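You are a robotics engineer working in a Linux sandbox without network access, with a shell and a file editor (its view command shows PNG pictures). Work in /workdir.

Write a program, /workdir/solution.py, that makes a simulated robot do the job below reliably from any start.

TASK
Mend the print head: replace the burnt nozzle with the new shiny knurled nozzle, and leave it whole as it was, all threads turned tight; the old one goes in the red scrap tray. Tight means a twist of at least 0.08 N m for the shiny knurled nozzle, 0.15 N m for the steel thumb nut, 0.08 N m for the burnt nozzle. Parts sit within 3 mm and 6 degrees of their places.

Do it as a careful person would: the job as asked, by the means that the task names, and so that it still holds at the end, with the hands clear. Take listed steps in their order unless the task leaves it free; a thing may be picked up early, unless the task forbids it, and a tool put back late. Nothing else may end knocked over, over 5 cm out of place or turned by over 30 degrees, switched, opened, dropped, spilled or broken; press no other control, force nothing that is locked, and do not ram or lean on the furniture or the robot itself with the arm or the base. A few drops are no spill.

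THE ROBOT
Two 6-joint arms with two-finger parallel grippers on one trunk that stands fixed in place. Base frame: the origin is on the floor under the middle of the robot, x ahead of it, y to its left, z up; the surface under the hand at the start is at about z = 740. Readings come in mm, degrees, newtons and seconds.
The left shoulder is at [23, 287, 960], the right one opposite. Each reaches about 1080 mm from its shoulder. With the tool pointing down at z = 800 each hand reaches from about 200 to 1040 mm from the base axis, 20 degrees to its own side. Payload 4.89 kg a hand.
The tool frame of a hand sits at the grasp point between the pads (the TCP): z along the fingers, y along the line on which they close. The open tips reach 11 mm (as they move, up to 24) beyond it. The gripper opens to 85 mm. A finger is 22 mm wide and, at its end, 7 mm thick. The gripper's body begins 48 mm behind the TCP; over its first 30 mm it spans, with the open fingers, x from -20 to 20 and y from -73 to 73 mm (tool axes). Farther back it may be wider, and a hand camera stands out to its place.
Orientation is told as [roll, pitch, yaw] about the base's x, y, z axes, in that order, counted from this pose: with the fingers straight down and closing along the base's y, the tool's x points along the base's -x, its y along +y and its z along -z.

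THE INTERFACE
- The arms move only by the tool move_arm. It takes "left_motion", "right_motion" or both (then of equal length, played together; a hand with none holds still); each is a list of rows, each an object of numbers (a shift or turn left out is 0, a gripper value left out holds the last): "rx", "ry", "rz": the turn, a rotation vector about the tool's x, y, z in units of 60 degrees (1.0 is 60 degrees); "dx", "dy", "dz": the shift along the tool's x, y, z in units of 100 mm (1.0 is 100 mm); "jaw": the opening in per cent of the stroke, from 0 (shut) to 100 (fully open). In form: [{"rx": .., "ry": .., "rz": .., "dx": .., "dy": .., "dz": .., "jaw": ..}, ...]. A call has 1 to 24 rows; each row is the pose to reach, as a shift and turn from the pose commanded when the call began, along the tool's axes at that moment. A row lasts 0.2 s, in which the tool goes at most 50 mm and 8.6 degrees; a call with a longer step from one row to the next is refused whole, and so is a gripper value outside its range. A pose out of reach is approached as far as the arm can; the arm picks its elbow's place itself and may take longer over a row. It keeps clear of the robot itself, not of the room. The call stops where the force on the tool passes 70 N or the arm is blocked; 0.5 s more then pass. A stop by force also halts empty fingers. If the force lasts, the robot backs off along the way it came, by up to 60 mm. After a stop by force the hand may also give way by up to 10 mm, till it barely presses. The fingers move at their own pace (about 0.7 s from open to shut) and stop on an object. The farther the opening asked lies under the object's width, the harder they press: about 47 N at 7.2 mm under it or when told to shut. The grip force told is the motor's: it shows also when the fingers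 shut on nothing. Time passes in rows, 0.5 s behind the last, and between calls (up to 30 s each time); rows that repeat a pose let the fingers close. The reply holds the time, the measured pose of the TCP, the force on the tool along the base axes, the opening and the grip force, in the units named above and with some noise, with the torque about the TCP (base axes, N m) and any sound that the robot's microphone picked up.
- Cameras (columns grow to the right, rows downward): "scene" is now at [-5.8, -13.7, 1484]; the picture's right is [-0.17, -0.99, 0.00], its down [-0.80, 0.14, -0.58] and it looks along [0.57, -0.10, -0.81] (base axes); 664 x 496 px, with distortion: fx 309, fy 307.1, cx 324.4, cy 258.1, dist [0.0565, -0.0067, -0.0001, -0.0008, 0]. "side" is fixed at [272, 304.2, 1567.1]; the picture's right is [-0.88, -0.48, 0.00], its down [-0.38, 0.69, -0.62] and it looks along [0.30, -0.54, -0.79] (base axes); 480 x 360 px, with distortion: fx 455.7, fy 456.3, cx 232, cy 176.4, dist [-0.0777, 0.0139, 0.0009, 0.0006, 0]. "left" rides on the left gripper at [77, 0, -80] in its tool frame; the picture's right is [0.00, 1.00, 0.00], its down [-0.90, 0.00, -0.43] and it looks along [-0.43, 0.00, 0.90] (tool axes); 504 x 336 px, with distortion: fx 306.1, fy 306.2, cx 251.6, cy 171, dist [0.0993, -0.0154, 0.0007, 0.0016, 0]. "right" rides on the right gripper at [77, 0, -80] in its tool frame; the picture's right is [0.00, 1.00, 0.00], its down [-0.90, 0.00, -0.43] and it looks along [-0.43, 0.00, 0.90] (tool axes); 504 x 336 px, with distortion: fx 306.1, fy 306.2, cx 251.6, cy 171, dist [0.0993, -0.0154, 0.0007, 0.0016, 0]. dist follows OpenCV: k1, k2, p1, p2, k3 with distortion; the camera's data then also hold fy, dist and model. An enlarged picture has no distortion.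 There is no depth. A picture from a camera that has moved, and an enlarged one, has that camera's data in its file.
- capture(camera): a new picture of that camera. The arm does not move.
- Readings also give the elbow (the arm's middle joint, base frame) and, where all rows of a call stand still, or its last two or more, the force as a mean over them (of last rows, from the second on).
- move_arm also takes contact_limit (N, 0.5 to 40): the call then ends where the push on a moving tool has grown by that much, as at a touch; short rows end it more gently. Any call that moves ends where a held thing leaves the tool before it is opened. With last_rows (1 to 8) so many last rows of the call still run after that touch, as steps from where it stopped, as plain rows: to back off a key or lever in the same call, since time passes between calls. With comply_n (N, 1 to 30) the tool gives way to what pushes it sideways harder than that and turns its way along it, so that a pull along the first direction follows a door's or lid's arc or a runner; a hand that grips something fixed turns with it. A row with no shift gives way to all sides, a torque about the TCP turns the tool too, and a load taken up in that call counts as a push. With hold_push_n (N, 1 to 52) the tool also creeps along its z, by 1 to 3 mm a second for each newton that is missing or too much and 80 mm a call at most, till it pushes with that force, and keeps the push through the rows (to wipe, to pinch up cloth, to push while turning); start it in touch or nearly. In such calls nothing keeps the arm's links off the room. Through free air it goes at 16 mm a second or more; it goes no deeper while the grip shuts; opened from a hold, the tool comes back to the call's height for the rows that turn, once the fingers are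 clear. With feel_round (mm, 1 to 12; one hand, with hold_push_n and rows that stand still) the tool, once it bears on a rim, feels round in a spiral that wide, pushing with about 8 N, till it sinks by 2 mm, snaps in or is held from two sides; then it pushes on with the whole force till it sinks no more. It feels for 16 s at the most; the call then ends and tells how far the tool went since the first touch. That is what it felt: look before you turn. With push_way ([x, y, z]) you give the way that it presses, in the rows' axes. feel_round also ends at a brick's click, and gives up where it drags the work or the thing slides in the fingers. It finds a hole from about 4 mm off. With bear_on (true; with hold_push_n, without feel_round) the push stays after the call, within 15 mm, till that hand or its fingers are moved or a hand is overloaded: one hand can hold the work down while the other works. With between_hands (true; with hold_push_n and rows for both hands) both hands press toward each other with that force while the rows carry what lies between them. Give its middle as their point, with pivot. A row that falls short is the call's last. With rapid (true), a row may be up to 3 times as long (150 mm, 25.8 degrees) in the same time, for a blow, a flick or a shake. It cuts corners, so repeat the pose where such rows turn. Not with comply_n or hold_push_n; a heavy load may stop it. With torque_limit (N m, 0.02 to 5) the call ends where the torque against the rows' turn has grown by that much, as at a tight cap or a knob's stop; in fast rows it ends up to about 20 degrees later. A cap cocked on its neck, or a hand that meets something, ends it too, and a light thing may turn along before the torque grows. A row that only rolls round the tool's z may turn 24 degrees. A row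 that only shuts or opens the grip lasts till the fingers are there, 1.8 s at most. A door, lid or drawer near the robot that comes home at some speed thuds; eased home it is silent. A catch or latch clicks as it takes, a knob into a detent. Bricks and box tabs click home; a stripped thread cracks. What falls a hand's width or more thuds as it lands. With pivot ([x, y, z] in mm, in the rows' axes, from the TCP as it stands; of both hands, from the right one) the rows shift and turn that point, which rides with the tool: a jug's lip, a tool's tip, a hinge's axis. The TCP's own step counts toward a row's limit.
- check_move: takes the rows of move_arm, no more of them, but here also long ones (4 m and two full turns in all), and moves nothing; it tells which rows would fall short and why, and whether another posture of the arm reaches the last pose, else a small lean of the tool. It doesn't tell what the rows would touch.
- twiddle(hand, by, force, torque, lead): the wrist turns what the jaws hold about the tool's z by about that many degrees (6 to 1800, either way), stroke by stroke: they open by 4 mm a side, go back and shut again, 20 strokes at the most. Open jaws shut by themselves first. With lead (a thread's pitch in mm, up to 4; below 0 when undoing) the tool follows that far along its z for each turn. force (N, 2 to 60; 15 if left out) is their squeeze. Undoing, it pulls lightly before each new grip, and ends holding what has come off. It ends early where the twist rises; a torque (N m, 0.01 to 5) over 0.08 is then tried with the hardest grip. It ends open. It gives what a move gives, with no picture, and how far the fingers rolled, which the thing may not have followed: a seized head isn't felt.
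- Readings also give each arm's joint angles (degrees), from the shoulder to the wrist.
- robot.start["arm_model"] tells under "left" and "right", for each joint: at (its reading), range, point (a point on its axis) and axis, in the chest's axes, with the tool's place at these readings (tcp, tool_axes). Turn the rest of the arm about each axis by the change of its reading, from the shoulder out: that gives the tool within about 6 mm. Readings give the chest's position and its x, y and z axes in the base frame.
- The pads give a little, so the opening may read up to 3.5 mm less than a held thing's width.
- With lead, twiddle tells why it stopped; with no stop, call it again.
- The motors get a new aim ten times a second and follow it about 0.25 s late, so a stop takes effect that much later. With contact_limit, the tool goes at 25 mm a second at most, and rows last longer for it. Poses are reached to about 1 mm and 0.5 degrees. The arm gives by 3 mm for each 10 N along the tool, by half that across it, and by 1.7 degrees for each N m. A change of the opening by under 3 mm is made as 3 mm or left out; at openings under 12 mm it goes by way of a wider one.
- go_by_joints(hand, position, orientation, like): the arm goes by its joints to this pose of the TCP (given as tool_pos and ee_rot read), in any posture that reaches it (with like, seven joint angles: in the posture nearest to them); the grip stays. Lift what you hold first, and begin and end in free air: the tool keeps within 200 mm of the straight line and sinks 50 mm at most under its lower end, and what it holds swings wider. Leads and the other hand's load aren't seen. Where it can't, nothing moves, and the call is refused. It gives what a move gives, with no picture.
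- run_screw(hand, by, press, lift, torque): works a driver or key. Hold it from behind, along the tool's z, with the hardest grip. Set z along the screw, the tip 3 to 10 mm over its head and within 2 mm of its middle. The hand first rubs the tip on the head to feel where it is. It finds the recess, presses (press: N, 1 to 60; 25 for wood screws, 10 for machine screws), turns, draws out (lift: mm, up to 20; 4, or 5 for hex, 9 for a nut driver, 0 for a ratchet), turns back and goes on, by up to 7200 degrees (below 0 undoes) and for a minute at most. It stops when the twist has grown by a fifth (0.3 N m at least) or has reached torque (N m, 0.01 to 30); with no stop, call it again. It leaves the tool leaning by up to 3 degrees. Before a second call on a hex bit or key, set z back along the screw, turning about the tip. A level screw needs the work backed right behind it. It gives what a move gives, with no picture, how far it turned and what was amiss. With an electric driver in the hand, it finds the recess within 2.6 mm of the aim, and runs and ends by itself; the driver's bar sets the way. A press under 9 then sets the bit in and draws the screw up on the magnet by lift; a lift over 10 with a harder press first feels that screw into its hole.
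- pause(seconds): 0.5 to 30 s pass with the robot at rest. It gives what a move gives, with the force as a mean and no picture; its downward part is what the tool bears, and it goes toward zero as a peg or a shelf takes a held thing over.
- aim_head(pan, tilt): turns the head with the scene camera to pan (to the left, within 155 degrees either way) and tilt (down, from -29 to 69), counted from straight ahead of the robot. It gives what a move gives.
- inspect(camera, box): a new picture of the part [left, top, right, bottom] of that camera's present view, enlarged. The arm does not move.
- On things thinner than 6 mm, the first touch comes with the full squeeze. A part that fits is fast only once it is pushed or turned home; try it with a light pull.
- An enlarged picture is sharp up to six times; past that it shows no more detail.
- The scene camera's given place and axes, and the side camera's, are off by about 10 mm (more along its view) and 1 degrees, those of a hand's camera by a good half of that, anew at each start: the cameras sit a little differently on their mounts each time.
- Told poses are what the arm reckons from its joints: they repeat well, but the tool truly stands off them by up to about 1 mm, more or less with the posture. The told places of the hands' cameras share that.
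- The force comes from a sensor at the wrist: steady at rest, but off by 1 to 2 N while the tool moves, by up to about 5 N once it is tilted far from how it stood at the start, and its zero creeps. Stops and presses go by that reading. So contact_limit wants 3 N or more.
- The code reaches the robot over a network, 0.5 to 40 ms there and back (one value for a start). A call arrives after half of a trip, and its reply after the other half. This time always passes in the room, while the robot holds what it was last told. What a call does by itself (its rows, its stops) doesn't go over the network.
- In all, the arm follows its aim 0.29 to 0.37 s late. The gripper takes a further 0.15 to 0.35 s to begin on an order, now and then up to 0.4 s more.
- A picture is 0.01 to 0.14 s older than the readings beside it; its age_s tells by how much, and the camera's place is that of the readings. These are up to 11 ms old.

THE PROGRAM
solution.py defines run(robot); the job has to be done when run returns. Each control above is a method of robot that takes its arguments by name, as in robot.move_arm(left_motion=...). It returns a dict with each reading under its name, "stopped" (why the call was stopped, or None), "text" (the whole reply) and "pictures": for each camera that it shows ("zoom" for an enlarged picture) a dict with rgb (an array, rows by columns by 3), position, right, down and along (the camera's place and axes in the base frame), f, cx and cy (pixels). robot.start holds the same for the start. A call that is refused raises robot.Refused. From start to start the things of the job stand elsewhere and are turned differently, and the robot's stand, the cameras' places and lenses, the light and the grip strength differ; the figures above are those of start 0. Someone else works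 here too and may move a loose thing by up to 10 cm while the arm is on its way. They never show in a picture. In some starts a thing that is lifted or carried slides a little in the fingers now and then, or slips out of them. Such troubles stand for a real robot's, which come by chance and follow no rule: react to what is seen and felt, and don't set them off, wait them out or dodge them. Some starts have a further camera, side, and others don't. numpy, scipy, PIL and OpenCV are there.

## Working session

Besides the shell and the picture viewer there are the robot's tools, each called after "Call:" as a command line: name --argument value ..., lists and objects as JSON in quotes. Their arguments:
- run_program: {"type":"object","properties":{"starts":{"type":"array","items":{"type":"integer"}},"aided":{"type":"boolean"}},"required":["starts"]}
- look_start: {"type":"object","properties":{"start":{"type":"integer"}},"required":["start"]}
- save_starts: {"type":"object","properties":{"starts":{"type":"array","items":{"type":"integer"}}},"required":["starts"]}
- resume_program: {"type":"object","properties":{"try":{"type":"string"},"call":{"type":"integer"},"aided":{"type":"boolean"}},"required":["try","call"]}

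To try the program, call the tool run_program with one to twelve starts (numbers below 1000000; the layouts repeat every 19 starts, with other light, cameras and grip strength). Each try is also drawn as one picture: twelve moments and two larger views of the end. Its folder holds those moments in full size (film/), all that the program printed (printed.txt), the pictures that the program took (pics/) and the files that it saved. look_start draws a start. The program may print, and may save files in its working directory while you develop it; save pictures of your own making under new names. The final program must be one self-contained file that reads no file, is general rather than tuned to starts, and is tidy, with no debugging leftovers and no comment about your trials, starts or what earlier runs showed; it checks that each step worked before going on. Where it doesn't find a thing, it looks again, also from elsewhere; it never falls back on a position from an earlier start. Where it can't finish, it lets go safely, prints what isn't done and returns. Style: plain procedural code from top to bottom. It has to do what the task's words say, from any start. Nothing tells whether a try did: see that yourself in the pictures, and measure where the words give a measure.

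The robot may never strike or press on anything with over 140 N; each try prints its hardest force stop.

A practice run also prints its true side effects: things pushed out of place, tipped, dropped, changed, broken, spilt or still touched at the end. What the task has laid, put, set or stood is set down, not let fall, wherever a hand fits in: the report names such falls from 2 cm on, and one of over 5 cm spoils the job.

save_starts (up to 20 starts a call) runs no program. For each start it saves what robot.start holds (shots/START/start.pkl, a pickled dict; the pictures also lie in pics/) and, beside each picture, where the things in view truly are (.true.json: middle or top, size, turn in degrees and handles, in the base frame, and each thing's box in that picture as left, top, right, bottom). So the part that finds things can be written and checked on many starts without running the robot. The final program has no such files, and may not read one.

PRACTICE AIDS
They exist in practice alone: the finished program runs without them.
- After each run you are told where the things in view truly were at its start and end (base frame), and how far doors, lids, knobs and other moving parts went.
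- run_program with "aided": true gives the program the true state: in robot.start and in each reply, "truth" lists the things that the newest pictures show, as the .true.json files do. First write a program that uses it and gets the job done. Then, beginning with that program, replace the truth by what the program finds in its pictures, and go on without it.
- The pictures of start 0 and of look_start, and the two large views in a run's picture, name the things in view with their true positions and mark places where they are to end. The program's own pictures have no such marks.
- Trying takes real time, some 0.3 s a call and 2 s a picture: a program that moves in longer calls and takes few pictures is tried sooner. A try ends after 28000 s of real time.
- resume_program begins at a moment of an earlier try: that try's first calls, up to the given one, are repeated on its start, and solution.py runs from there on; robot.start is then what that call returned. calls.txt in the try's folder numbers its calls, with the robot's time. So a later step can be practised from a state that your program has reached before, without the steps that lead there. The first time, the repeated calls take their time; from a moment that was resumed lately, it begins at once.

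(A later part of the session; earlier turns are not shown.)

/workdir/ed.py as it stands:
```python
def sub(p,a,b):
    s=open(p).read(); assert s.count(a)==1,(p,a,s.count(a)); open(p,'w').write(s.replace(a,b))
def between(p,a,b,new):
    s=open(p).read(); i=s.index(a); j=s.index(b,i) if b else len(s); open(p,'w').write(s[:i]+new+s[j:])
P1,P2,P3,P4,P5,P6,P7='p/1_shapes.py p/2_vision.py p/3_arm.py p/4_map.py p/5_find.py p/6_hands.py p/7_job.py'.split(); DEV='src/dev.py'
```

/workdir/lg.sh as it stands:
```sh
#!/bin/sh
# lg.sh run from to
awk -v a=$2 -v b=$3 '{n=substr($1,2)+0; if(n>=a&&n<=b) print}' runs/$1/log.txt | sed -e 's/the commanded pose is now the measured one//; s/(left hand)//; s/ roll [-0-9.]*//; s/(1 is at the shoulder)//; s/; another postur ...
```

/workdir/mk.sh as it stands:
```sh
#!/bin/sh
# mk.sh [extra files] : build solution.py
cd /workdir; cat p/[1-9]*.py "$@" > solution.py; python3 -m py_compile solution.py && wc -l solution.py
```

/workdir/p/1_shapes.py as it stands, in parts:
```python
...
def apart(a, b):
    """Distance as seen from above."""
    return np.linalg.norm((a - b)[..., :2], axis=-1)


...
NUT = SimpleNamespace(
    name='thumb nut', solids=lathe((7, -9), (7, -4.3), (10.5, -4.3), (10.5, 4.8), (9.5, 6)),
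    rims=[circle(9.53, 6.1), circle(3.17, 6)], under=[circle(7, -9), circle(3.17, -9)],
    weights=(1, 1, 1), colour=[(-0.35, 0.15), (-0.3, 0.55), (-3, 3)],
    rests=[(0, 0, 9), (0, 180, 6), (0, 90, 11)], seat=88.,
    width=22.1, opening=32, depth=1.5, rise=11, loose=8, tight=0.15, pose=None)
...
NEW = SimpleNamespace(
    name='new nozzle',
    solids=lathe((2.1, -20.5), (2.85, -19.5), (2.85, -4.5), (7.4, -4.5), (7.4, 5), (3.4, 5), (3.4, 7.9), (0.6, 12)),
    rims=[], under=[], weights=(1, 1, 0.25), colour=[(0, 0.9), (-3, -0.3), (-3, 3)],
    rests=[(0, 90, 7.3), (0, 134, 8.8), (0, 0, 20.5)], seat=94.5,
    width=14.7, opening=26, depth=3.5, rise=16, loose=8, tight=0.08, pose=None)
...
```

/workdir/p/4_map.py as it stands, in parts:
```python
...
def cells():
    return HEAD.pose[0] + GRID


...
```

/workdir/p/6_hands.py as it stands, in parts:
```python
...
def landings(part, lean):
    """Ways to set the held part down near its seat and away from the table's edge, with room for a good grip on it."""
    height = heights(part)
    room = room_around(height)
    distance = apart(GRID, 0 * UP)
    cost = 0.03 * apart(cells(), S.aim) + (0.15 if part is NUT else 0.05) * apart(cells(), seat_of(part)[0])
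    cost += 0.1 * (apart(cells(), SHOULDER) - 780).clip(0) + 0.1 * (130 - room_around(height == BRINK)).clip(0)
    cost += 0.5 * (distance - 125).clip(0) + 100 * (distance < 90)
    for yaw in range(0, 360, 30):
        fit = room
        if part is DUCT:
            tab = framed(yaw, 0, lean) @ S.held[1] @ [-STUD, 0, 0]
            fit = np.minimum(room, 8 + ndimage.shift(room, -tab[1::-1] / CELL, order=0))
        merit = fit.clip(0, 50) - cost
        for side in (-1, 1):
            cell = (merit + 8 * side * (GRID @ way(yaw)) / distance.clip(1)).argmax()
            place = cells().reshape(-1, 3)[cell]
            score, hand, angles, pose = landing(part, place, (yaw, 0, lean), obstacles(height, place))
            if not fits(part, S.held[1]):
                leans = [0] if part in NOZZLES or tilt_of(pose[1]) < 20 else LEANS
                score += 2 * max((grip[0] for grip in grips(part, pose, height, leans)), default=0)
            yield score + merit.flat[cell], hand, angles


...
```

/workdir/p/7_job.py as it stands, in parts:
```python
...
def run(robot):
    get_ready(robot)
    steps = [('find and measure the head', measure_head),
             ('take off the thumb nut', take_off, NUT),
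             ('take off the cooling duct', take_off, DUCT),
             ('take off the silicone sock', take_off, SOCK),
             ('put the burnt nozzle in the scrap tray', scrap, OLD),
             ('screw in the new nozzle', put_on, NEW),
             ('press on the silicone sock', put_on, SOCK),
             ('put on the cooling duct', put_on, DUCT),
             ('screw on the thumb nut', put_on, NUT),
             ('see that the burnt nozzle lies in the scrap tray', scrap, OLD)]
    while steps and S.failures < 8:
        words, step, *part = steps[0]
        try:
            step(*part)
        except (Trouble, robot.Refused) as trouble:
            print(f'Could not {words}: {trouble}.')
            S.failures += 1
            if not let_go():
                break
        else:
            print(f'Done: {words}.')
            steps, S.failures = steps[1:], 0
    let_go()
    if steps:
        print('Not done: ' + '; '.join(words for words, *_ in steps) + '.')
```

```bash
cd /workdir && ./lg.sh 041_start100 152 268 210; for r in runs/03[89]_* runs/041_*; do echo -n "${r:5} $(grep -c 'release new nozzle' $r/log.txt)  "; done
```

```text
[155 608] examine:burnt nozzle [-91. 44. 5.] -> [-91.42 44.62 25.91] tilt 2.1 az 160 yaw -9.4 q[0.25 0.58] err [-0.58 0.59 1.26] tt 0
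[155 608] >>> Done: put the burnt nozzle in the scrap tray.
[155 608] likely_places:new nozzle ([[128.0, -44.0], [-12.0, -96.0], [-76.0, -236.0], [-142.0, -202.0], [-154.0, 28.0]], 'true', array([130., -48., 7.]))
[159 616] examine:new nozzle [128. -44. 0.] -> [129.79 -42.97 8.55] tilt 89.5 az 88 yaw 115.5 q[0.56 0.38 0.37] err [-0.7 0.81 1.12] tt 90
[160 616] first_in_reach score -10.4 hand [124.05 -51.99 26. ] angles [-122.44 0. 50. ] [6.5 0. -19.4] pitch -139.5 yaw -0.3 gap 1.2
[164 629] still_there:new nozzle True q[0.62] err [-0.86 0.11 1.12] tt 90
[169 637] pick_up:new nozzle [6.52 -0. -19.53] pitch -139.5 yaw -0.6 w 18.0 q[] err [-0.18 -1.27 0.45] tt 90
[171 641] carry new nozzle to [114. -69. 146.] q[h147 h147 h147]
[172 641] check_hold True [6.52 0. -19.53] pitch -140.7 yaw -0.6 w 17.7 gf 43 q[0.50 0.51] err [-1.11 -1.35 0.38] tt 131
[173 641] check_move left hand would fall short: row 7 (row 7: the arm would meet the robot's body; short by 12.0 mm and 0.0 degrees; no clear posture reaches the last pose from here; it does with the tool turn
[174 641] first_in_reach score -38.2 hand [116.5 -55.52 24.81] angles [240. 0. 50.74] 
[177 646] carry new nozzle to [117. -56. 148.] q[h147 h149 h152]
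[180 657] move_arm stopped in row 21 : touch F [-4.2, -0.7, -2.4] M -0.38 w 17.7 z 765.7 
[180 657] release new nozzle low 1.3 at [121.91 -45.96 -85.78]
[188 669] examine:new nozzle [122. -50. 1.] -> [126.61 -45.01 8.86] tilt 89.3 az 90 yaw 142.5 q[0.57 0.37 0.33] err [-0.71 0.77 1.4 ] tt 90
[189 669] first_in_reach score -9.9 hand [123.62 -39.8 28.33] angles [-60.14 0. -35. ] [-6.25 0. -19.4 ] pitch -54.3 yaw -178.4 gap 0.2
[193 680] still_there:new nozzle True q[0.69] err [-1.6 2.72 1.4 ] tt 90
[198 688] pick_up:new nozzle [-6.3 0. -19.45] pitch -54.2 yaw -179.1 w 17.7 q[] err [-2.36 0.35 2.76] tt 90
[200 692] carry new nozzle to [115. -26. 160.] q[h160 h160 h160]
[201 692] check_hold True [-6.3 0. -19.45] pitch -47.4 yaw -164.7 w 17.7 gf 43 q[0.54 0.66] err [-2.35 1.13 1.29] tt 60
[202 692] first_in_reach score 64.9 hand [112.71 -62.09 28.78] angles [240. 0. 47.42] 
[205 699] carry new nozzle to [113. -62. 140.] q[h160 h140 h160]
[208 709] move_arm stopped in row 21 : touch F [-4.4, -0.5, -2.3] M -0.37 w 17.7 z 770.7 
[208 709] release new nozzle low 2.3 at [122.1 -45.83 -71.9 ]
[216 722] examine:new nozzle [121. -45. 2.] -> [137.73 -47.62 7.3 ] tilt 89.8 az -7 yaw 82.9 q[0.55 0.33 0.39] err [0.2 0.9 -1.12] tt 90
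[217 722] first_in_reach score 9.0 hand [133.01 -47.07 24.95] angles [-6.58 0. 0. ] [4.75 0. -17.65] pitch 89.8 yaw 89.5 gap 9.1
[221 731] still_there:new nozzle True q[0.71] err [0.04 0.59 -1.12] tt 90
[226 739] pick_up:new nozzle [4.72 -0. -17.6 ] pitch 89.8 yaw 89.5 w 14.8 q[] err [-0.27 1.01 -1.32] tt 90
[227 741] carry new nozzle to [133. -47. 160.] q[h160 h160 h160]
[228 741] check_hold True [4.72 -0. -17.6 ] pitch 89.5 yaw 89.7 w 14.8 gf 42 q[0.49 0.58] err [-0.17 1.01 -0.94] tt 90
[229 741] first_in_reach score 70.3 hand [36. -138.58 25.04] angles [90. 0. 0.46] 
[232 750] carry new nozzle to [36. -139. 69.] q[h160 h69 h160]
[236 758] move_arm stopped in row 4 : touch F [0.5, -0.1, 0.1] M 0.01 w 14.8 z 763.7 
[236 758] release new nozzle low -0.9 at [36.26 -134.6 -88.02]
[244 772] examine:new nozzle [36. -139. -1.] -> [36.54 -134.27 8.26] tilt 87.4 az 89 yaw 4.0 q[0.60 0.30 0.32] err [0.18 1.51 0.67] tt 90
[245 772] first_in_reach score 14.0 hand [36.6 -129.78 25.66] angles [-90.75 0. 0. ] [4.5 0. -17.4] pitch -87.4 yaw 94.7 gap 9.7
[249 781] still_there:new nozzle True q[0.73] err [0.16 1.89 0.67] tt 90
[254 789] pick_up:new nozzle [4.26 -0. -17.24] pitch -87.4 yaw 94.7 w 14.5 q[] err [-1.99 0.05 0.37] tt 90
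[259 800] carry new nozzle to [23. 66. 160.] q[h69 h83 h134]
[260 800] check_hold True [4.26 0. -17.24] pitch -92.1 yaw 86.1 w 14.5 gf 43 q[0.68 0.68] err [0.1 0.12 0.92] tt 90
[264 806] check_hold True [6.4 0.15 -17.24] pitch -91.2 yaw 87.7 w 14.5 gf 43 q[0.63 0.63] err [-0.64 0.91 1.47] tt 0
[266 810] move_arm stopped in row 10 : touch F [4.3, -7.0, -1.1] M -0.97 w 14.5 z 845.6 
[266 810] release new nozzle low 79.5 at [0.08 0.64 5.47]
038_start38 2  038_start39 1  038_start41 1  038_start44 3  038_start45 1  038_start48 1  038_start52 1  038_start55 1  039_start57 2  039_start59 1  039_start60 1  039_start61 1  039_start62 2  039_start64 2  039_start65 1  039_start66 2  041_start100 4  041_start102 1  041_start104 1  041_start105 1  041_start107 1  041_start110 1  
```

```bash
cd /workdir && python3 - <<'E'
from ed import *
sub(P6,"""    cost += 0.5 * (distance - 125).clip(0) + 100 * (distance < 90)
""","""    cost += 0.5 * (distance - 125).clip(0) + 100 * (distance < 90)
    cost += 0.4 * (part is not NEW) * (95 - apart(cells(), NEW.pose[0])).clip(0)
""")
sub(P7,"""             ('take off the thumb nut', take_off, NUT),
""","""             ('find the new nozzle', locate, NEW),
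             ('take off the thumb nut', take_off, NUT),
""")
E
awk 'length>120{print FILENAME": "FNR": "length}' p/*.py; ./mk.sh src/dev.py; rm -rf p_bak42; cp -r p p_bak42
```

```text
1431 solution.py
```

Call:
run_program --starts '[119,111,112,113,114,115,116,117,118,120]' --aided true

```text
start 119: the program ran to its end; ended at 1256 s after 370 calls; force stops 0; side effects: none; picture: runs/042_start119/film.png
truly, at the start (base frame, mm): cooling duct middle [515.0, 140.0, 824.0], turned -90.0 degrees; shiny knurled nozzle middle [645.0, 116.0, 747.0], turned -91.0 degrees; silicone sock middle [515.0, 163.0, 831.0], turned -90.0 degrees; steel thumb nut middle [515.0, 109.0, 826.0], turned -90.0 degrees; burnt nozzle middle [515.0, 163.0, 831.0], turned -90.0 degrees; red scrap tray top [424.0, 208.0, 744.0], turned -15.0 degrees; sun gear middle [442.0, -80.0, 776.0], turned -90.0 degrees; planet gear middle [373.0, -45.0, 751.0], turned -90.0 degrees; ring gear middle [560.0, -90.0, 746.0], turned -90.0 degrees; planet gear middle [373.0, -120.0, 751.0], turned -79.0 degrees; nozzle stand middle [400.0, 55.0, 752.0], turned -90.0 degrees; hand crank middle [440.0, -177.0, 757.0], turned -94.0 degrees; planet gear middle [373.0, -195.0, 751.0], turned -68.0 degrees; print head leaflet middle [776.0, 78.0, 873.0], turned -91.0 degrees
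truly, at the end (base frame, mm): cooling duct middle [515.0, 141.0, 824.0], turned -90.0 degrees; shiny knurled nozzle middle [515.0, 163.0, 831.0], turned 109.0 degrees; silicone sock middle [515.0, 163.0, 831.0], turned -93.0 degrees; steel thumb nut middle [515.0, 109.0, 826.0], turned -124.0 degrees; burnt nozzle middle [423.0, 208.0, 761.0], turned 30.0 degrees; red scrap tray top [424.0, 208.0, 744.0], turned -15.0 degrees; scrap tray middle [424.0, 208.0, 752.0], turned -15.0 degrees; nozzle stand middle [400.0, 55.0, 752.0], turned -90.0 degrees; planet gear middle [373.0, -45.0, 751.0], turned -90.0 degrees; sun gear middle [442.0, -80.0, 776.0], turned -90.0 degrees; brass thumb nut middle [445.0, -475.0, 748.0], turned 90.0 degrees; skate bearing middle [370.0, -433.0, 755.0], turned -90.0 degrees; bearing stand middle [370.0, -460.0, 748.0], turned -90.0 degrees; brass thumb nut middle [445.0, -415.0, 748.0], turned 90.0 degrees; skate bearing middle [370.0, -379.0, 755.0], turned -90.0 degrees; ring gear middle [560.0, -90.0, 746.0], turned -90.0 degrees

start 111: the program ran to its end; ended at 1242 s after 355 calls; force stops 0; side effects: none; picture: runs/042_start111/film.png
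truly, at the start (base frame, mm): cooling duct middle [515.0, -10.0, 824.0], turned -90.0 degrees; shiny knurled nozzle middle [481.0, -113.0, 747.0], turned -7.0 degrees; silicone sock middle [515.0, 13.0, 831.0], turned -90.0 degrees; steel thumb nut middle [515.0, -41.0, 826.0], turned -90.0 degrees; burnt nozzle middle [515.0, 13.0, 831.0], turned -90.0 degrees; red scrap tray top [384.0, 21.0, 744.0], turned 5.0 degrees; sun gear middle [442.0, -230.0, 776.0], turned -90.0 degrees; ring gear middle [560.0, -240.0, 746.0], turned -90.0 degrees; planet gear middle [373.0, -195.0, 751.0], turned -90.0 degrees; hand crank middle [440.0, -327.0, 757.0], turned -94.0 degrees; planet gear middle [373.0, -270.0, 751.0], turned -79.0 degrees; nozzle stand middle [400.0, -95.0, 752.0], turned -90.0 degrees; planet gear middle [373.0, -345.0, 751.0], turned -68.0 degrees; print head leaflet middle [808.0, -66.0, 873.0], turned -90.0 degrees; scrap tray middle [384.0, 21.0, 752.0], turned 5.0 degrees; gearbox base middle [555.0, -426.0, 769.0], turned -90.0 degrees
truly, at the end (base frame, mm): cooling duct middle [515.0, -10.0, 824.0], turned -90.0 degrees; shiny knurled nozzle middle [515.0, 13.0, 831.0], turned 63.0 degrees; silicone sock middle [515.0, 13.0, 831.0], turned -134.0 degrees; steel thumb nut middle [515.0, -41.0, 826.0], turned -105.0 degrees; burnt nozzle middle [384.0, 21.0, 761.0], turned -45.0 degrees; red scrap tray top [384.0, 21.0, 744.0], turned 5.0 degrees; scrap tray middle [384.0, 21.0, 752.0], turned 5.0 degrees; nozzle stand middle [400.0, -95.0, 752.0], turned -90.0 degrees; planet gear middle [373.0, -195.0, 751.0], turned -90.0 degrees; sun gear middle [442.0, -230.0, 776.0], turned -90.0 degrees; skate bearing middle [370.0, -583.0, 755.0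], turned -90.0 degrees; skate bearing middle [370.0, -529.0, 755.0], turned -90.0 degrees; brass thumb nut middle [445.0, -565.0, 748.0], turned 90.0 degrees; planet gear middle [373.0, -270.0, 751.0], turned -79.0 degrees; brass thumb nut middle [445.0, -625.0, 748.0], turned 90.0 degrees; shaft cap middle [440.0, -500.0, 747.0], turned 90.0 degrees

start 112: the program ran to its end; ended at 1260 s after 352 calls; force stops 0; side effects: none; picture: runs/042_start112/film.png
truly, at the start (base frame, mm): cooling duct middle [665.0, -60.0, 824.0], turned -90.0 degrees; shiny knurled nozzle middle [557.0, -65.0, 747.0], turned -150.0 degrees; silicone sock middle [665.0, -37.0, 831.0], turned -90.0 degrees; steel thumb nut middle [665.0, -91.0, 826.0], turned -90.0 degrees; burnt nozzle middle [665.0, -37.0, 831.0], turned -90.0 degrees; red scrap tray top [758.0, -93.0, 744.0], turned 169.0 degrees; sun gear middle [592.0, -280.0, 776.0], turned -90.0 degrees; planet gear middle [523.0, -320.0, 751.0], turned -79.0 degrees; planet gear middle [523.0, -395.0, 751.0], turned -68.0 degrees; planet gear middle [523.0, -245.0, 751.0], turned -90.0 degrees; hand crank middle [590.0, -377.0, 757.0], turned -94.0 degrees; nozzle stand middle [550.0, -145.0, 752.0], turned -90.0 degrees; ring gear middle [710.0, -290.0, 746.0], turned -90.0 degrees; shaft cap middle [590.0, -550.0, 747.0], turned 90.0 degrees; skate bearing middle [520.0, -579.0, 755.0], turned -90.0 degrees; gearbox base middle [705.0, -476.0, 769.0], turned -90.0 degrees
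truly, at the end (base frame, mm): cooling duct middle [664.0, -59.0, 824.0], turned -89.0 degrees; shiny knurled nozzle middle [665.0, -37.0, 831.0], turned 70.0 degrees; silicone sock middle [665.0, -37.0, 831.0], turned -149.0 degrees; steel thumb nut middle [665.0, -91.0, 826.0], turned 152.0 degrees; burnt nozzle middle [758.0, -93.0, 761.0], turned -31.0 degrees; red scrap tray top [758.0, -93.0, 744.0], turned 169.0 degrees; scrap tray middle [758.0, -93.0, 752.0], turned 169.0 degrees; print head leaflet middle [929.0, -115.0, 873.0], turned -90.0 degrees; ring gear middle [710.0, -290.0, 746.0], turned -90.0 degrees; nozzle stand middle [550.0, -145.0, 752.0], turned -90.0 degrees; sun gear middle [592.0, -280.0, 776.0], turned -90.0 degrees; planet gear middle [523.0, -245.0, 751.0], turned -90.0 degrees; skate bearing middle [520.0, -579.0, 755.0], turned -90.0 degrees; skate bearing middle [520.0, -633.0, 755.0], turned -90.0 degrees; planet gear middle [523.0, -320.0, 751.0], turned -79.0 degrees; bearing stand middle [520.0, -660.0, 748.0], turned -90.0 degrees
[216] Could not press on the silicone sock: the silicone sock is no longer where it was.

start 113: the program ran to its end; ended at 1469 s after 439 calls; force stops 0; side effects: none; picture: runs/042_start113/film.png
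truly, at the start (base frame, mm): cooling duct middle [465.0, -10.0, 824.0], turned -90.0 degrees; shiny knurled nozzle middle [411.0, 123.0, 747.0], turned 65.0 degrees; silicone sock middle [465.0, 13.0, 831.0], turned -90.0 degrees; steel thumb nut middle [465.0, -41.0, 826.0], turned -90.0 degrees; burnt nozzle middle [465.0, 13.0, 831.0], turned -90.0 degrees; red scrap tray top [345.0, 80.0, 744.0], turned -90.0 degrees; sun gear middle [392.0, -230.0, 776.0], turned -90.0 degrees; ring gear middle [510.0, -240.0, 746.0], turned -90.0 degrees; print head leaflet middle [756.0, -73.0, 873.0], turned -87.0 degrees; hand crank middle [390.0, -327.0, 757.0], turned -94.0 degrees; planet gear middle [323.0, -195.0, 751.0], turned -90.0 degrees; planet gear middle [323.0, -270.0, 751.0], turned -79.0 degrees; gearbox base middle [505.0, -426.0, 769.0], turned -90.0 degrees; nozzle stand middle [350.0, -95.0, 752.0], turned -90.0 degrees; scrap tray middle [345.0, 80.0, 752.0], turned -90.0 degrees; planet gear middle [323.0, -345.0, 751.0], turned -68.0 degrees
truly, at the end (base frame, mm): cooling duct middle [466.0, -9.0, 824.0], turned -91.0 degrees; shiny knurled nozzle middle [465.0, 13.0, 831.0], turned 32.0 degrees; silicone sock middle [465.0, 13.0, 831.0], turned 163.0 degrees; steel thumb nut middle [465.0, -41.0, 826.0], turned 44.0 degrees; burnt nozzle middle [345.0, 81.0, 760.0], turned -27.0 degrees; red scrap tray top [345.0, 80.0, 744.0], turned -90.0 degrees; scrap tray middle [345.0, 80.0, 752.0], turned -90.0 degrees; nozzle stand middle [350.0, -95.0, 752.0], turned -90.0 degrees; planet gear middle [323.0, -195.0, 751.0], turned -90.0 degrees; brass thumb nut middle [395.0, -565.0, 748.0], turned 90.0 degrees; skate bearing middle [320.0,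 -583.0, 755.0], turned -90.0 degrees; skate bearing middle [320.0, -529.0, 755.0], turned -90.0 degrees; brass thumb nut middle [395.0, -625.0, 748.0], turned 90.0 degrees; shaft cap middle [390.0, -500.0, 747.0], turned 90.0 degrees; sun gear middle [392.0, -230.0, 776.0], turned -90.0 degrees; bearing stand middle [320.0, -610.0, 748.0], turned -90.0 degrees

start 114: the program ran to its end; ended at 1288 s after 367 calls; force stops 0; side effects: none; picture: runs/042_start114/film.png
truly, at the start (base frame, mm): cooling duct middle [565.0, -60.0, 824.0], turned -90.0 degrees; shiny knurled nozzle middle [604.0, -88.0, 753.0], turned -50.0 degrees; silicone sock middle [565.0, -37.0, 831.0], turned -90.0 degrees; steel thumb nut middle [565.0, -91.0, 826.0], turned -90.0 degrees; burnt nozzle middle [565.0, -37.0, 831.0], turned -90.0 degrees; red scrap tray top [463.0, -44.0, 744.0], turned 38.0 degrees; gearbox base middle [605.0, -476.0, 769.0], turned -90.0 degrees; gearbox leaflet middle [829.0, -565.0, 873.0], turned -90.0 degrees; hand crank middle [490.0, -377.0, 757.0], turned -94.0 degrees; ring gear middle [610.0, -290.0, 746.0], turned -90.0 degrees; scrap tray middle [463.0, -44.0, 752.0], turned 38.0 degrees; sun gear middle [492.0, -280.0, 776.0], turned -90.0 degrees; planet gear middle [423.0, -395.0, 751.0], turned -68.0 degrees; shaft cap middle [490.0, -550.0, 747.0], turned 90.0 degrees; planet gear middle [423.0, -320.0, 751.0], turned -79.0 degrees; brass thumb nut middle [495.0, -615.0, 748.0], turned 90.0 degrees
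truly, at the end (base frame, mm): cooling duct middle [565.0, -59.0, 824.0], turned -90.0 degrees; shiny knurled nozzle middle [565.0, -37.0, 831.0], turned 160.0 degrees; silicone sock middle [565.0, -37.0, 831.0], turned -119.0 degrees; steel thumb nut middle [565.0, -91.0, 826.0], turned -164.0 degrees; burnt nozzle middle [462.0, -44.0, 761.0], turned 77.0 degrees; red scrap tray top [463.0, -44.0, 744.0], turned 38.0 degrees; scrap tray middle [463.0, -44.0, 752.0], turned 38.0 degrees; nozzle stand middle [450.0, -145.0, 752.0], turned -90.0 degrees; planet gear middle [423.0, -245.0, 751.0], turned -90.0 degrees; sun gear middle [492.0, -280.0, 776.0], turned -90.0 degrees; skate bearing middle [420.0, -579.0, 755.0], turned -90.0 degrees; planet gear middle [423.0, -320.0, 751.0], turned -79.0 degrees; skate bearing middle [420.0, -633.0, 755.0], turned -90.0 degrees; ring gear middle [610.0, -290.0, 746.0], turned -90.0 degrees; shaft cap middle [490.0, -550.0, 747.0], turned 90.0 degrees; brass thumb nut middle [495.0, -615.0, 748.0], turned 90.0 degrees

start 115: the program ran to its end; ended at 1409 s after 432 calls; force stops 0; side effects: none; picture: runs/042_start115/film.png
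truly, at the start (base frame, mm): cooling duct middle [615.0, 90.0, 824.0], turned -90.0 degrees; shiny knurled nozzle middle [489.0, 79.0, 747.0], turned 51.0 degrees; silicone sock middle [615.0, 113.0, 831.0], turned -90.0 degrees; steel thumb nut middle [615.0, 59.0, 826.0], turned -90.0 degrees; burnt nozzle middle [615.0, 113.0, 831.0], turned -90.0 degrees; red scrap tray top [495.0, 180.0, 744.0], turned -90.0 degrees; sun gear middle [542.0, -130.0, 776.0], turned -90.0 degrees; planet gear middle [473.0, -95.0, 751.0], turned -90.0 degrees; planet gear middle [473.0, -170.0, 751.0], turned -79.0 degrees; hand crank middle [540.0, -227.0, 757.0], turned -94.0 degrees; ring gear middle [660.0, -140.0, 746.0], turned -90.0 degrees; planet gear middle [473.0, -245.0, 751.0], turned -68.0 degrees; nozzle stand middle [500.0, 5.0, 752.0], turned -90.0 degrees; scrap tray middle [495.0, 180.0, 752.0], turned -90.0 degrees; gearbox base middle [655.0, -326.0, 769.0], turned -90.0 degrees; shaft cap middle [540.0, -400.0, 747.0], turned 90.0 degrees
truly, at the end (base frame, mm): cooling duct middle [615.0, 90.0, 824.0], turned -90.0 degrees; shiny knurled nozzle middle [615.0, 113.0, 831.0], turned 76.0 degrees; silicone sock middle [615.0, 113.0, 831.0], turned 67.0 degrees; steel thumb nut middle [615.0, 59.0, 826.0], turned -137.0 degrees; burnt nozzle middle [494.0, 180.0, 761.0], turned 76.0 degrees; red scrap tray top [495.0, 180.0, 744.0], turned -90.0 degrees; scrap tray middle [495.0, 180.0, 752.0], turned -90.0 degrees; nozzle stand middle [500.0, 5.0, 752.0], turned -90.0 degrees; planet gear middle [473.0, -95.0, 751.0], turned -90.0 degrees; skate bearing middle [470.0, -483.0, 755.0], turned -90.0 degrees; bearing stand middle [470.0, -510.0, 748.0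], turned -90.0 degrees; sun gear middle [542.0, -130.0, 776.0], turned -90.0 degrees; skate bearing middle [470.0, -429.0, 755.0], turned -90.0 degrees; brass thumb nut middle [545.0, -525.0, 748.0], turned 90.0 degrees; brass thumb nut middle [545.0, -465.0, 748.0], turned 90.0 degrees; planet gear middle [473.0, -170.0, 751.0], turned -79.0 degrees
[113] Could not take off the silicone sock: stopped in row 4 (left hand): the held thing left the tool; the commanded pose is now the measured one.

start 116: the program ran to its end; ended at 1330 s after 373 calls; force stops 0; side effects: none; picture: runs/042_start116/film.png
truly, at the start (base frame, mm): cooling duct middle [665.0, -10.0, 824.0], turned -90.0 degrees; shiny knurled nozzle middle [757.0, -95.0, 747.0], turned -66.0 degrees; silicone sock middle [665.0, 13.0, 831.0], turned -90.0 degrees; steel thumb nut middle [665.0, -41.0, 826.0], turned -90.0 degrees; burnt nozzle middle [665.0, 13.0, 831.0], turned -90.0 degrees; red scrap tray top [548.0, 43.0, 744.0], turned -95.0 degrees; sun gear middle [592.0, -230.0, 776.0], turned -90.0 degrees; hand crank middle [590.0, -327.0, 757.0], turned -94.0 degrees; planet gear middle [523.0, -270.0, 751.0], turned -79.0 degrees; planet gear middle [523.0, -345.0, 751.0], turned -68.0 degrees; planet gear middle [523.0, -195.0, 751.0], turned -90.0 degrees; ring gear middle [710.0, -240.0, 746.0], turned -90.0 degrees; scrap tray middle [548.0, 43.0, 752.0], turned -95.0 degrees; gearbox base middle [705.0, -426.0, 769.0], turned -90.0 degrees; nozzle stand middle [550.0, -95.0, 752.0], turned -90.0 degrees; shaft cap middle [590.0, -500.0, 747.0], turned 90.0 degrees
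truly, at the end (base frame, mm): cooling duct middle [666.0, -10.0, 824.0], turned -91.0 degrees; shiny knurled nozzle middle [665.0, 13.0, 831.0], turned 67.0 degrees; silicone sock middle [665.0, 13.0, 831.0], turned -99.0 degrees; steel thumb nut middle [665.0, -41.0, 826.0], turned 24.0 degrees; burnt nozzle middle [548.0, 43.0, 761.0], turned -36.0 degrees; red scrap tray top [548.0, 43.0, 744.0], turned -95.0 degrees; scrap tray middle [548.0, 43.0, 752.0], turned -95.0 degrees; nozzle stand middle [550.0, -95.0, 752.0], turned -90.0 degrees; planet gear middle [523.0, -195.0, 751.0], turned -90.0 degrees; sun gear middle [592.0, -230.0, 776.0], turned -90.0 degrees; skate bearing middle [520.0, -583.0, 755.0], turned -90.0 degrees; skate bearing middle [520.0, -529.0, 755.0], turned -90.0 degrees; planet gear middle [523.0, -270.0, 751.0], turned -79.0 degrees; bearing stand middle [520.0, -610.0, 748.0], turned -90.0 degrees; ring gear middle [710.0, -240.0, 746.0], turned -90.0 degrees; brass thumb nut middle [595.0, -565.0, 748.0], turned 90.0 degrees
[259] Could not put on the cooling duct: the cooling duct is no longer where it was.

start 117: the program ran to its end; ended at 1344 s after 380 calls; force stops 0; side effects: none; picture: runs/042_start117/film.png
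truly, at the start (base frame, mm): cooling duct middle [615.0, -10.0, 824.0], turned -90.0 degrees; shiny knurled nozzle middle [567.0, -96.0, 747.0], turned 179.0 degrees; silicone sock middle [615.0, 13.0, 831.0], turned -90.0 degrees; steel thumb nut middle [615.0, -41.0, 826.0], turned -90.0 degrees; burnt nozzle middle [615.0, 13.0, 831.0], turned -90.0 degrees; red scrap tray top [632.0, 106.0, 744.0], turned -90.0 degrees; sun gear middle [542.0, -230.0, 776.0], turned -90.0 degrees; scrap tray middle [632.0, 106.0, 752.0], turned -90.0 degrees; planet gear middle [473.0, -195.0, 751.0], turned -90.0 degrees; planet gear middle [473.0, -270.0, 751.0], turned -79.0 degrees; nozzle stand middle [500.0, -95.0, 752.0], turned -90.0 degrees; ring gear middle [660.0, -240.0, 746.0], turned -90.0 degrees; hand crank middle [540.0, -327.0, 757.0], turned -94.0 degrees; planet gear middle [473.0, -345.0, 751.0], turned -68.0 degrees; print head leaflet middle [866.0, -75.0, 873.0], turned -92.0 degrees
truly, at the end (base frame, mm): cooling duct middle [616.0, -9.0, 824.0], turned -91.0 degrees; shiny knurled nozzle middle [615.0, 13.0, 831.0], turned 60.0 degrees; silicone sock middle [615.0, 13.0, 831.0], turned -90.0 degrees; steel thumb nut middle [615.0, -41.0, 826.0], turned 41.0 degrees; burnt nozzle middle [633.0, 105.0, 760.0], turned -18.0 degrees; red scrap tray top [632.0, 106.0, 744.0], turned -90.0 degrees; scrap tray middle [632.0, 106.0, 752.0], turned -90.0 degrees; print head leaflet middle [866.0, -75.0, 873.0], turned -92.0 degrees; nozzle stand middle [500.0, -95.0, 752.0], turned -90.0 degrees; skate bearing middle [470.0, -583.0, 755.0], turned -90.0 degrees; skate bearing middle [470.0, -529.0, 755.0], turned -90.0 degrees; bearing stand middle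 [470.0, -610.0, 748.0], turned -90.0 degrees; brass thumb nut middle [545.0, -565.0, 748.0], turned 90.0 degrees; shaft cap middle [540.0, -500.0, 747.0], turned 90.0 degrees; brass thumb nut middle [545.0, -625.0, 748.0], turned 90.0 degrees; sun gear middle [542.0, -230.0, 776.0], turned -90.0 degrees
[262] Could not put on the cooling duct: the cooling duct is no longer where it was.

start 118: the program ran to its end; ended at 1211 s after 337 calls; force stops 0; side effects: none; picture: runs/042_start118/film.png
truly, at the start (base frame, mm): cooling duct middle [615.0, 40.0, 824.0], turned -90.0 degrees; shiny knurled nozzle middle [621.0, -64.0, 747.0], turned -143.0 degrees; silicone sock middle [615.0, 63.0, 831.0], turned -90.0 degrees; steel thumb nut middle [615.0, 9.0, 826.0], turned -90.0 degrees; burnt nozzle middle [615.0, 63.0, 831.0], turned -90.0 degrees; red scrap tray top [513.0, 79.0, 744.0], turned 113.0 degrees; sun gear middle [542.0, -180.0, 776.0], turned -90.0 degrees; hand crank middle [540.0, -277.0, 757.0], turned -94.0 degrees; planet gear middle [473.0, -220.0, 751.0], turned -79.0 degrees; planet gear middle [473.0, -295.0, 751.0], turned -68.0 degrees; ring gear middle [660.0, -190.0, 746.0], turned -90.0 degrees; planet gear middle [473.0, -145.0, 751.0], turned -90.0 degrees; gearbox base middle [655.0, -376.0, 769.0], turned -90.0 degrees; scrap tray middle [513.0, 79.0, 752.0], turned 113.0 degrees; shaft cap middle [540.0, -450.0, 747.0], turned 90.0 degrees; nozzle stand middle [500.0, -45.0, 752.0], turned -90.0 degrees
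truly, at the end (base frame, mm): cooling duct middle [615.0, 41.0, 824.0], turned -91.0 degrees; shiny knurled nozzle middle [615.0, 63.0, 831.0], turned 16.0 degrees; silicone sock middle [615.0, 63.0, 831.0], turned 144.0 degrees; steel thumb nut middle [615.0, 9.0, 826.0], turned 14.0 degrees; burnt nozzle middle [514.0, 80.0, 761.0], turned -23.0 degrees; red scrap tray top [513.0, 79.0, 744.0], turned 113.0 degrees; scrap tray middle [513.0, 79.0, 752.0], turned 113.0 degrees; nozzle stand middle [500.0, -45.0, 752.0], turned -90.0 degrees; planet gear middle [473.0, -145.0, 751.0], turned -90.0 degrees; sun gear middle [542.0, -180.0, 776.0], turned -90.0 degrees; skate bearing middle [470.0, -533.0, 755.0], turned -90.0 degrees; skate bearing middle [470.0, -479.0, 755.0], turned -90.0 degrees; bearing stand middle [470.0, -560.0, 748.0], turned -90.0 degrees; planet gear middle [473.0, -220.0, 751.0], turned -79.0 degrees; ring gear middle [660.0, -190.0, 746.0], turned -90.0 degrees; brass thumb nut middle [545.0, -575.0, 748.0], turned 90.0 degrees

start 120: the program ran to its end; ended at 1242 s after 366 calls; force stops 0; side effects: none; picture: runs/042_start120/film.png
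truly, at the start (base frame, mm): cooling duct middle [515.0, 140.0, 824.0], turned -90.0 degrees; shiny knurled nozzle middle [370.0, 106.0, 747.0], turned 146.0 degrees; silicone sock middle [515.0, 163.0, 831.0], turned -90.0 degrees; steel thumb nut middle [515.0, 109.0, 826.0], turned -90.0 degrees; burnt nozzle middle [515.0, 163.0, 831.0], turned -90.0 degrees; red scrap tray top [395.0, 230.0, 744.0], turned -90.0 degrees; sun gear middle [442.0, -80.0, 776.0], turned -90.0 degrees; planet gear middle [373.0, -45.0, 751.0], turned -90.0 degrees; ring gear middle [560.0, -90.0, 746.0], turned -90.0 degrees; planet gear middle [373.0, -120.0, 751.0], turned -79.0 degrees; nozzle stand middle [400.0, 55.0, 752.0], turned -90.0 degrees; hand crank middle [440.0, -177.0, 757.0], turned -94.0 degrees; planet gear middle [373.0, -195.0, 751.0], turned -68.0 degrees; scrap tray middle [395.0, 230.0, 752.0], turned -90.0 degrees
truly, at the end (base frame, mm): cooling duct middle [515.0, 141.0, 824.0], turned -91.0 degrees; shiny knurled nozzle middle [515.0, 163.0, 831.0], turned 20.0 degrees; silicone sock middle [515.0, 163.0, 831.0], turned 142.0 degrees; steel thumb nut middle [515.0, 109.0, 826.0], turned -4.0 degrees; burnt nozzle middle [395.0, 230.0, 761.0], turned -30.0 degrees; red scrap tray top [395.0, 230.0, 744.0], turned -90.0 degrees; scrap tray middle [395.0, 230.0, 752.0], turned -90.0 degrees; nozzle stand middle [400.0, 55.0, 752.0], turned -90.0 degrees; planet gear middle [373.0, -45.0, 751.0], turned -90.0 degrees; brass thumb nut middle [445.0, -475.0, 748.0], turned 90.0 degrees; skate bearing middle [370.0, -433.0, 755.0], turned -90.0 degrees; sun gear middle [442.0, -80.0, 776.0], turned -90.0 degrees; bearing stand middle [370.0, -460.0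, 748.0], turned -90.0 degrees; brass thumb nut middle [445.0, -415.0, 748.0], turned 90.0 degrees; skate bearing middle [370.0, -379.0, 755.0], turned -90.0 degrees; three-armed cover middle [559.0, -477.0, 751.0], turned -82.0 degrees
```

```bash
cd /workdir && cat mk.sh && ls && wc -l p/*.py && diff -r p p_bak42 && echo same
```

```text
#!/bin/sh
# mk.sh [extra files] : build solution.py
cd /workdir; cat p/[1-9]*.py "$@" > solution.py; python3 -m py_compile solution.py && wc -l solution.py
__pycache__
cal0.pkl
cal1.pkl
ds.py
ds2.py
duct.pkl
e1.py
e2.py
e3.py
e4.py
e5.py
ed.py
exp.py
geo.py
ik.py
lg.sh
lib.py
log.txt
m.png
m2.py
m3.py
mk.sh
mkres.py
mont.py
nut.pkl
o1.txt
o2.txt
p
p_bak23
p_bak25
p_bak29
p_bak38
p_bak40
p_bak42
pics
pv.py
pv2.py
runs
s1.py
shots
solution.py
src
st.py
start0
t1.py
t10.py
t11.py
t12.py
t13.py
t14.py
t15.py
t16.py
t17.py
t18.py
t19.py
t2.py
t20.py
t21.py
t22.py
t3.py
t30.py
t31.py
t32.py
t33.py
t34.py
t35.py
t36.py
t37.py
t38.py
t39.py
t4.py
t40.py
t41.py
t42.py
t43.py
t44.py
t45.py
t46.py
t5.py
t6.py
t7.py
t8.py
tab.py
tray.pkl
v1.py
v2.py
vm.py
vs.py
  136 p/1_shapes.py
  159 p/2_vision.py
  157 p/3_arm.py
  121 p/4_map.py
  259 p/5_find.py
  309 p/6_hands.py
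  209 p/7_job.py
 1350 total
same
```

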